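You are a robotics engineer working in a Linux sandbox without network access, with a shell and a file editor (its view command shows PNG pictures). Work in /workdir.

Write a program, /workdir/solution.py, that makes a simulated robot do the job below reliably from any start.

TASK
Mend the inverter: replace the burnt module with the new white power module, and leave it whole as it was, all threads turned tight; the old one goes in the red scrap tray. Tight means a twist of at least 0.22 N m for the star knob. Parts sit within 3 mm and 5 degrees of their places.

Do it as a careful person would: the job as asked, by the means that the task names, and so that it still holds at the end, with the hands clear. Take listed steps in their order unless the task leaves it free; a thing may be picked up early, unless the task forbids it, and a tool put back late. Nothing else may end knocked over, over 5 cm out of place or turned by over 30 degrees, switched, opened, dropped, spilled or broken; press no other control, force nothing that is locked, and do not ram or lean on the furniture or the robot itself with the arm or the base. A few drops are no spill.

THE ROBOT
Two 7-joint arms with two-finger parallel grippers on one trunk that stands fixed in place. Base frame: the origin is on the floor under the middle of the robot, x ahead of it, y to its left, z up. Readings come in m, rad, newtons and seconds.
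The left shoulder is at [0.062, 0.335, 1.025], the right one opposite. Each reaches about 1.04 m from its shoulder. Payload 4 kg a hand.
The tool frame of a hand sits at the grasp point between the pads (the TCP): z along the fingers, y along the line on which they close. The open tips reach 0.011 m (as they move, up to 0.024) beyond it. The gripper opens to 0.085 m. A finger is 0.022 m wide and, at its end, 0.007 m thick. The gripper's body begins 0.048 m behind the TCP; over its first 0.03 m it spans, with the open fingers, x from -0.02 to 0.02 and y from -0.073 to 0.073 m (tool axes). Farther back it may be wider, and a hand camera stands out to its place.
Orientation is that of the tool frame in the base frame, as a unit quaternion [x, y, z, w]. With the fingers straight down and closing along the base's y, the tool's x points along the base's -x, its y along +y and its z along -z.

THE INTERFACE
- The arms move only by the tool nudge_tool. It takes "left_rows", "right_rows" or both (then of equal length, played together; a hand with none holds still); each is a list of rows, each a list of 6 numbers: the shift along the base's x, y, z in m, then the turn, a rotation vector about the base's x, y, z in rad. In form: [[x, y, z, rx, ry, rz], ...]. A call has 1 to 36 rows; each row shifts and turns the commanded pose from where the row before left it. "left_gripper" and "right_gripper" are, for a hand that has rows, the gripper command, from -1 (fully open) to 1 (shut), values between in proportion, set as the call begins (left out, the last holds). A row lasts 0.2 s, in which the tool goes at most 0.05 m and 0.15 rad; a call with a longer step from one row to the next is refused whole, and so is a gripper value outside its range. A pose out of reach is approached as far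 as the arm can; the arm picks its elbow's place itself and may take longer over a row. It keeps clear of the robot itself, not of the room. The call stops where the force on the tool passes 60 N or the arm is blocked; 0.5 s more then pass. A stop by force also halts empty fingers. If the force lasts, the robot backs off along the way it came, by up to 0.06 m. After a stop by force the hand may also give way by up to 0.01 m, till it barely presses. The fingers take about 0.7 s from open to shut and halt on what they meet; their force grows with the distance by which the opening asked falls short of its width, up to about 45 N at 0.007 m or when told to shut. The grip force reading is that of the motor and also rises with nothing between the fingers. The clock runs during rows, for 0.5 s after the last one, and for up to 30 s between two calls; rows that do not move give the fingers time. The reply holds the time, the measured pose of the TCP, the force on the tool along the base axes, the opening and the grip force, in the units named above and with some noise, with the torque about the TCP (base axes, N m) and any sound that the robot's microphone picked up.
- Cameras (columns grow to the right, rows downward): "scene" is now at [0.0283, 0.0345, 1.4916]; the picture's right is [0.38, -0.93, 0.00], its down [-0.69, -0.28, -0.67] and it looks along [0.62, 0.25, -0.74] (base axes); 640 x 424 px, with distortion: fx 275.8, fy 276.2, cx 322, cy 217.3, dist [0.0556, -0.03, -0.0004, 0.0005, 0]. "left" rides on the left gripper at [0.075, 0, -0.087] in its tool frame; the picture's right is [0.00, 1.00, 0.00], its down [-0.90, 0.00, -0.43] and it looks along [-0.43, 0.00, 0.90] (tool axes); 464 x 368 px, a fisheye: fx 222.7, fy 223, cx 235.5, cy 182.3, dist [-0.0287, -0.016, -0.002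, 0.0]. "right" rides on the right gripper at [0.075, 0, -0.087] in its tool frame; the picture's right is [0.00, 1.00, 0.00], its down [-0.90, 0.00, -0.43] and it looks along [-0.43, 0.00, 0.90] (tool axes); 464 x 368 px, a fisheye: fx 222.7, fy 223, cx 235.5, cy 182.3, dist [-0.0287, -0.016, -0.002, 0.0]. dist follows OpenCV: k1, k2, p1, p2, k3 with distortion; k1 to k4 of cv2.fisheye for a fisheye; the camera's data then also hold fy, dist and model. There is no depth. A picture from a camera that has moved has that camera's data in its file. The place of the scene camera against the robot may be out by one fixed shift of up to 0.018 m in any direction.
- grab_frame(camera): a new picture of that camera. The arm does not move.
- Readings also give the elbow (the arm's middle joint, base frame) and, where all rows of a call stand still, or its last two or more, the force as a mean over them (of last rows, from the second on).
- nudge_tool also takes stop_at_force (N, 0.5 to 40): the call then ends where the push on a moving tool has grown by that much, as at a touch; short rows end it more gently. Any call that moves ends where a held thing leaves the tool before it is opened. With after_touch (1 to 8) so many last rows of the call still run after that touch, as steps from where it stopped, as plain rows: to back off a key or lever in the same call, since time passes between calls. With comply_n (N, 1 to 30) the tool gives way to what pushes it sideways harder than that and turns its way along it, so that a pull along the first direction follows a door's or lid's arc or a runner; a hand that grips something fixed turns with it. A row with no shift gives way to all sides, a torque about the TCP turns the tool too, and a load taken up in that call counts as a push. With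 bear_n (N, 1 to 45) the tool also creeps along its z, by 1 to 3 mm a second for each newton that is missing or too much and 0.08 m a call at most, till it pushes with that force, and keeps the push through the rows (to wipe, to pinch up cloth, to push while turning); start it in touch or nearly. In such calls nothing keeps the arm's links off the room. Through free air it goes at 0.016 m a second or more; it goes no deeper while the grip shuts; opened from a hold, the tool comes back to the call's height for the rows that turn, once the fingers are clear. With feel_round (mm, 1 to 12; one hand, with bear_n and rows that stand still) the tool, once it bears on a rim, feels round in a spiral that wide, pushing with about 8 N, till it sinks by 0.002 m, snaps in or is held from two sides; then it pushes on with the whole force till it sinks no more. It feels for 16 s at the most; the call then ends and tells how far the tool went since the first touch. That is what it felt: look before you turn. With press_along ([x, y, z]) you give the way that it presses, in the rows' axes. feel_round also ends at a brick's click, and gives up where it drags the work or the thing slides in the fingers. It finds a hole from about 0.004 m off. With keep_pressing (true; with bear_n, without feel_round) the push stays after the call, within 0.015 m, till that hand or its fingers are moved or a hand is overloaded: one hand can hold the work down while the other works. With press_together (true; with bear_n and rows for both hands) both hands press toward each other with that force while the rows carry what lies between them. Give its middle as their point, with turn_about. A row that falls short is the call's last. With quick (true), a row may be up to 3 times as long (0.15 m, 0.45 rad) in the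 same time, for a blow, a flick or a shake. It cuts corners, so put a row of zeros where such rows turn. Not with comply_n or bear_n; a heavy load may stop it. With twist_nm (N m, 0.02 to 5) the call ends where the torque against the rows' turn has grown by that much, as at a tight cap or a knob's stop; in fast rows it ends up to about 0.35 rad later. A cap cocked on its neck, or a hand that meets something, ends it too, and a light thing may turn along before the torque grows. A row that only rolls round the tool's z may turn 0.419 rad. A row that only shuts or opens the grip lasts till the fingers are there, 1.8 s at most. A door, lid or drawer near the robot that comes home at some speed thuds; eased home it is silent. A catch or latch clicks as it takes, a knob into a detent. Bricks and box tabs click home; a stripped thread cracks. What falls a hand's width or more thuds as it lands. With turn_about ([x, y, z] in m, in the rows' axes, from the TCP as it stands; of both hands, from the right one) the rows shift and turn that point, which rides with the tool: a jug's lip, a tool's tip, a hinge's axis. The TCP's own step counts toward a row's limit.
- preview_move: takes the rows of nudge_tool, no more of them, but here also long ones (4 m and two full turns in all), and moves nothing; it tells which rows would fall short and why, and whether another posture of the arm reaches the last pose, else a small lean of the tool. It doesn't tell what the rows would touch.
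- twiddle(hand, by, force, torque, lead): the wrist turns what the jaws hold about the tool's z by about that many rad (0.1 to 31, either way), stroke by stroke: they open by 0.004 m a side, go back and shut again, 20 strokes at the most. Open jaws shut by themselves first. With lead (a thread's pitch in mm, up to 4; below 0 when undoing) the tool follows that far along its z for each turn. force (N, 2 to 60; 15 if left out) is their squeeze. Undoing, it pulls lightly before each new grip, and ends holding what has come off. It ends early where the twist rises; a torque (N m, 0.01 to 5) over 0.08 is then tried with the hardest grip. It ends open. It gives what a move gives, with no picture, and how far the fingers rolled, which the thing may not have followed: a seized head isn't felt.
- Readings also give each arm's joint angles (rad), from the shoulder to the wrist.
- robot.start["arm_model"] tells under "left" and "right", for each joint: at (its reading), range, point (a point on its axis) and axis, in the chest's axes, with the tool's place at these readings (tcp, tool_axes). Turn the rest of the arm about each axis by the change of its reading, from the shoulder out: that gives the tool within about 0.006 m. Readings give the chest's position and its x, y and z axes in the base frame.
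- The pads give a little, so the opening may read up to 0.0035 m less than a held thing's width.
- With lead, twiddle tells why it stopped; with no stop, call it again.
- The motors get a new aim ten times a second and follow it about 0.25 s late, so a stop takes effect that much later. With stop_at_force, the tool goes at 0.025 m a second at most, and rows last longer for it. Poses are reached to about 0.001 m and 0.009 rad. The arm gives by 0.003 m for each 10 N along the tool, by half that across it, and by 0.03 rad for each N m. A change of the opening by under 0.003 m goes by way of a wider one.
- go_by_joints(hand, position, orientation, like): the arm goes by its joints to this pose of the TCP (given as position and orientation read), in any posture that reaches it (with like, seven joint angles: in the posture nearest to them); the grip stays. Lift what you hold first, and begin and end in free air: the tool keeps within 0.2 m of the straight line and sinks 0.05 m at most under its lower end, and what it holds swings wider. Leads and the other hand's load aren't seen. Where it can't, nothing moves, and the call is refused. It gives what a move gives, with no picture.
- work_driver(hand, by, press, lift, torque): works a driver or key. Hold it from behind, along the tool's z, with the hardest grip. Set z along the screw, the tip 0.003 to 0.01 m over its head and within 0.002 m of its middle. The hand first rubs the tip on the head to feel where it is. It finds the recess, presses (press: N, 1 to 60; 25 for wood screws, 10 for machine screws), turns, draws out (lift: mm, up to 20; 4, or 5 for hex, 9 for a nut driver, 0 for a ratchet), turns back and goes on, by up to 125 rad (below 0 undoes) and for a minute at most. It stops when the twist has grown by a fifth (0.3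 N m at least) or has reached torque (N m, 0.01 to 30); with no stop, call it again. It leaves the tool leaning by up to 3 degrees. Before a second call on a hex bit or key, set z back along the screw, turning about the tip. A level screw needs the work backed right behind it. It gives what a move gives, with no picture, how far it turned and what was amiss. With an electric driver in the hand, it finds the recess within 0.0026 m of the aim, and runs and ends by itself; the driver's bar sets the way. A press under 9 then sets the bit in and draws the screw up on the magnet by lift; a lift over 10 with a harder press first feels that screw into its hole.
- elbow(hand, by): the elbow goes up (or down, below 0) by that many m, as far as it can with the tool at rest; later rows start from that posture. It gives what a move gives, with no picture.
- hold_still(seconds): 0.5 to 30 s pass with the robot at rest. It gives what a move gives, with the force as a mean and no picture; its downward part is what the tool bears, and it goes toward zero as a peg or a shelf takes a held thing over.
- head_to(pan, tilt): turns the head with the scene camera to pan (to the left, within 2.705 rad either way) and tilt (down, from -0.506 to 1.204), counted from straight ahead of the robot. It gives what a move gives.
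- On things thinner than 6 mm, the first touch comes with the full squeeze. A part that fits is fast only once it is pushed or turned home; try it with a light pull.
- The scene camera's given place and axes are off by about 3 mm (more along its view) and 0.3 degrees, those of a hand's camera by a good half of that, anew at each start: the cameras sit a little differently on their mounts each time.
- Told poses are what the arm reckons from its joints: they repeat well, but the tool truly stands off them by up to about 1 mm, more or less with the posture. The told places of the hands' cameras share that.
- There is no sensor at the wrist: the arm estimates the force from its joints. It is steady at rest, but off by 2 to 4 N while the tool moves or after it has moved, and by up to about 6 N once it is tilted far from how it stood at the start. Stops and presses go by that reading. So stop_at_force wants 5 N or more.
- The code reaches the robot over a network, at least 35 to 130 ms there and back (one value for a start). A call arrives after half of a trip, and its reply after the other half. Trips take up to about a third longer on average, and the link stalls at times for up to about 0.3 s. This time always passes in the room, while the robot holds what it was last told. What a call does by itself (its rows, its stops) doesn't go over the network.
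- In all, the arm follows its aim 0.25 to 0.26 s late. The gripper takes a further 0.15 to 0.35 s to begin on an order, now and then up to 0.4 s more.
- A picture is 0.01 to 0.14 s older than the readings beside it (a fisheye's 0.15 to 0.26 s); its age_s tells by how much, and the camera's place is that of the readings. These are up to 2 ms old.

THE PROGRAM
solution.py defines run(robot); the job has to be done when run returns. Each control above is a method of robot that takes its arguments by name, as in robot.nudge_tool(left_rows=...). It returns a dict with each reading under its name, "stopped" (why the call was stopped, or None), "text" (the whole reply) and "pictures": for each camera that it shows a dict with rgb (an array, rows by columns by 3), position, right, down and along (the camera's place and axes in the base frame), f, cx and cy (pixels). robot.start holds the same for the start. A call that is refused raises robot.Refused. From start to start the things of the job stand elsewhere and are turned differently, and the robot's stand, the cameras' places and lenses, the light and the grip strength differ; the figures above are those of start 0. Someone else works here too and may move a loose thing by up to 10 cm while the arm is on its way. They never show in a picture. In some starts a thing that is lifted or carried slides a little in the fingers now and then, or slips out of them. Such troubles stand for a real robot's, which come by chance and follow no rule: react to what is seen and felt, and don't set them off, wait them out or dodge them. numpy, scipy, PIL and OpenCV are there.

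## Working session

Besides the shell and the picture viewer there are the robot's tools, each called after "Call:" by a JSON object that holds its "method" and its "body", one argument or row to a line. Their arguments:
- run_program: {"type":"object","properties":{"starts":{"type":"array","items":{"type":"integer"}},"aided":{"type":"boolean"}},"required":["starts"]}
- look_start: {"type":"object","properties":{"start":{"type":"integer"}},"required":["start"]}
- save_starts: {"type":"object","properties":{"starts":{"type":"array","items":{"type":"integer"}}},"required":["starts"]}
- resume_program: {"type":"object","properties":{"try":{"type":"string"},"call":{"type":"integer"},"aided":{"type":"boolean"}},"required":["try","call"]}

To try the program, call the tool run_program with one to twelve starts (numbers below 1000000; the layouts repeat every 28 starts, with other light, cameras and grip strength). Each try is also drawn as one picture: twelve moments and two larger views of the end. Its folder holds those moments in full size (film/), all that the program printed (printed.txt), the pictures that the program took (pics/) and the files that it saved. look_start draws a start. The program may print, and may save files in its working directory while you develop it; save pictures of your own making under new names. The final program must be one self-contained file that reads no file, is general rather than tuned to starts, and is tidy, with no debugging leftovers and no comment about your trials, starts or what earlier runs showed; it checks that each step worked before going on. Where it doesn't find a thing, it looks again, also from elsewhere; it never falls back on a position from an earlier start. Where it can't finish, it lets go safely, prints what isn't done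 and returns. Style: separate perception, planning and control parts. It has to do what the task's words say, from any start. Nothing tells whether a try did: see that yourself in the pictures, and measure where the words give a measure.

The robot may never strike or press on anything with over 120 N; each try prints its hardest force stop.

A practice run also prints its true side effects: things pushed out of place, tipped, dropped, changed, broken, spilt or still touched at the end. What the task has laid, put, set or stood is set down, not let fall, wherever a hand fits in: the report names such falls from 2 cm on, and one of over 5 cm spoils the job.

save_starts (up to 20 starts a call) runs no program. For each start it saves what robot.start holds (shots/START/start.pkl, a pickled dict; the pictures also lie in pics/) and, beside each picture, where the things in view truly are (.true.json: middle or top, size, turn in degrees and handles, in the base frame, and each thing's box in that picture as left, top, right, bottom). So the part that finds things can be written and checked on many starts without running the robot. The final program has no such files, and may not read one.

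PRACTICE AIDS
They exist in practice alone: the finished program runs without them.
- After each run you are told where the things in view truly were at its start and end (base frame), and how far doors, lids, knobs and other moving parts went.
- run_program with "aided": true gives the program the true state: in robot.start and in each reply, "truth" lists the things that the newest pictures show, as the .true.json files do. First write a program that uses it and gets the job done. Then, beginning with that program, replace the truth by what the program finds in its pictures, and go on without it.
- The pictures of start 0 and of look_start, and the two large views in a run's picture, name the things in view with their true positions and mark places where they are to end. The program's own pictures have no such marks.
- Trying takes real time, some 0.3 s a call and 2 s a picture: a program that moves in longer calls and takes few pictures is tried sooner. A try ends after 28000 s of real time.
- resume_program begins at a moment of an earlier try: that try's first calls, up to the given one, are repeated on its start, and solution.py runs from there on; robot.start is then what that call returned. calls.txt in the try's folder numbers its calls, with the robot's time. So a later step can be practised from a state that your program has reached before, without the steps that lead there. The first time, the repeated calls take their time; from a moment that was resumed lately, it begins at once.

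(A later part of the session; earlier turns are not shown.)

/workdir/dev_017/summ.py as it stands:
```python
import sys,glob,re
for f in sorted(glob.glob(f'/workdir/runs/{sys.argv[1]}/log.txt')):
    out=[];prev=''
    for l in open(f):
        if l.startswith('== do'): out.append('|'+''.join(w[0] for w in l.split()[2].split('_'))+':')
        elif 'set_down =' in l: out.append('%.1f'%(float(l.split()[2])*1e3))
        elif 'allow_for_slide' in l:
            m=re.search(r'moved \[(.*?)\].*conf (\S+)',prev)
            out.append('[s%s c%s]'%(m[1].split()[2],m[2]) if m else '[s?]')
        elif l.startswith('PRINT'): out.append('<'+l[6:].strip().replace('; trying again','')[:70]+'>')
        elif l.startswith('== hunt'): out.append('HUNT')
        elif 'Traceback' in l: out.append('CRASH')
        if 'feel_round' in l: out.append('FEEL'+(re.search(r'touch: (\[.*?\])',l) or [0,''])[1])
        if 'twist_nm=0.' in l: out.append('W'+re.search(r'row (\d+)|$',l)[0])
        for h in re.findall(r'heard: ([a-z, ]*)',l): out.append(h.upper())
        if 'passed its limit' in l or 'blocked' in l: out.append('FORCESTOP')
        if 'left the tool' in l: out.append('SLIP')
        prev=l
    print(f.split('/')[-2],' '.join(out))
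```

```bash
cd /workdir; python3 dev/summ.py '024*'
```

```text
024_start40 |s: |tog: DROP SLIP <take off guard: it slipped out of the fingers> THUD HUNT F(r0 0.94) -0.3 |tok: 0.2 |tob: -0.2 |fbm: |sbm: 0.1 |fnm: DROP SLIP <fit new module: it slipped out of the fingers> HUNT F(r104 0.69) {r104 w50 l60>45 to r0 [591. 160.]} 3.2 <fit new module: the arm did not get to its goal> HUNT F(r0 1.00) 0.1 -0.2 top829.1 -0.5 top828.8 |fb: 0.1 |fk: -2.6 FEEL[-0.0001, 0.0, 0.0] <fit knob: it did not find the thread> -1.1 HUNT F(r180 0.00) F(r0 0.89) -0.2 |tk: W7 W3 |fg: SNAP 0.2 DONE
024_start41 |s: |tog: POP -0.4 |tok: DROP SLIP <take off knob: it slipped out of the fingers> HUNT F(r5 0.79) <take off knob: the fingers did not close on it> HUNT F(r90 0.72) {regrip knob None} {drag knob [-0.0306 -0.0739  0.    ]} 1.6 F(r90 0.76) {r90 w34 l15>21 to r54 [560.  84.]} 0.8 F(r54 0.91) {r54 w34 l32>22 to r0 [560.  74.]} 0.1 F(r0 0.84) -0.0 |tob: 0.0 |fbm: |sbm: -0.0 |fnm: DROP SLIP <fit new module: it slipped out of the fingers> THUD HUNT F(r0 1.00) -0.1 -0.0 top828.6 0.3 top828.9 |fb: -0.0 |fk: -0.2 |tk: W13 W3 |fg: SNAP 4.4 DONE
024_start42 |s: |tog: POP DROP SLIP <take off guard: it slipped out of the fingers> HUNT F(r151 0.97) {r151 w16 l16>45 to r90 [582. 561.]} 1.2 F(r90 0.98) {r90 w16 l30>60 to r0 [630. 650.]} <take off guard: the fingers did not close on it> HUNT F(r90 0.99) {r90 w16 l30>60 to r0 [630. 655.]} 0.8 F(r0 0.99) 0.2 |tok: 2.1 |tob: -0.0 |fbm: |sbm: 0.2 |fnm: 0.1 0.8 top829.2 0.6 top829.0 |fb: 0.2 |fk: DROP SLIP <fit knob: it slipped out of the fingers> HUNT F(r54 0.27) F(r0 0.00) F(r180 0.00) F(r30 0.44) {r30 w34 l15>15 to r0 [545. 285.]} 4.3 F(r0 0.92) -0.3 |tk: W3 |fg: SNAP 0.2 DONE
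024_start43 |s: |tog: POP -0.1 |tok: 4.2 |tob: DROP SLIP <take off bar: it slipped out of the fingers> THUD HUNT F(r0 0.96) 1.0 |fbm: |sbm: -0.0 |fnm: 4.7 0.2 top828.9 -0.1 top828.6 |fb: 21.8 [s-1.2 c0.95] FEEL[-0.0001, -0.0019, -0.022] |fk: DROP SLIP <fit knob: it slipped out of the fingers> THUD HUNT F(r54 0.72) {r54 w34 l32>22 to r0 [680. 586.]} 0.1 F(r0 0.94) -0.1 |tk: W14 W3 |fg: SNAP 0.0 DONE
024_start44 |s: |tog: POP -0.5 |tok: <Stopped: the knob does not come off its thread. Not done: ta>
024_start45 |s: |tog: POP -0.1 |tok: 2.2 |tob: DROP SLIP <take off bar: it slipped out of the fingers> HUNT F(r90 0.98) {r90 w10 l8>36 to r54 [565. 560.]} 1.6 F(r0 0.77) 0.2 |fbm: |sbm: -0.3 |fnm: -0.2 0.7 top828.6 0.8 top828.7 |fb: {r0 w20 l7>8 to r0 [569. 670.]} -0.2 F(r0 0.88) -0.1 |fk: -0.3 |tk: W13 W3 |fg: DROP SLIP <fit guard: it slipped out of the fingers> HUNT F(r0 0.94) SNAP 0.3 DONE
024_start46 |s: |tog: POP -0.3 |tok: 1.8 |tob: DROP SLIP <take off bar: it slipped out of the fingers> THUD HUNT F(r0 0.94) 0.0 |fbm: |sbm: 0.1 |fnm: -0.2 0.6 top828.1 0.5 top828.0 |fb: 0.2 |fk: -0.0 |tk: W10 W3 |fg: DROP SLIP <fit guard: it slipped out of the fingers> HUNT F(r90 0.90) {r90 w16 l30>60 to r0 [630. 569.]} 1.0 F(r0 0.99) SNAP 0.1 DONE
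024_start47 |s: |tog: POP 0.2 |tok: 3.2 |tob: DROP SLIP <take off bar: it slipped out of the fingers> HUNT F(r0 0.96) 1.0 |fbm: |sbm: 0.0 |fnm: 4.6 0.2 top829.1 0.2 top829.1 |fb: 0.2 |fk: DROP SLIP <fit knob: it slipped out of the fingers> HUNT F(r0 0.83) 0.2 |tk: W21 W3 |fg: SNAP 0.2 DONE
```

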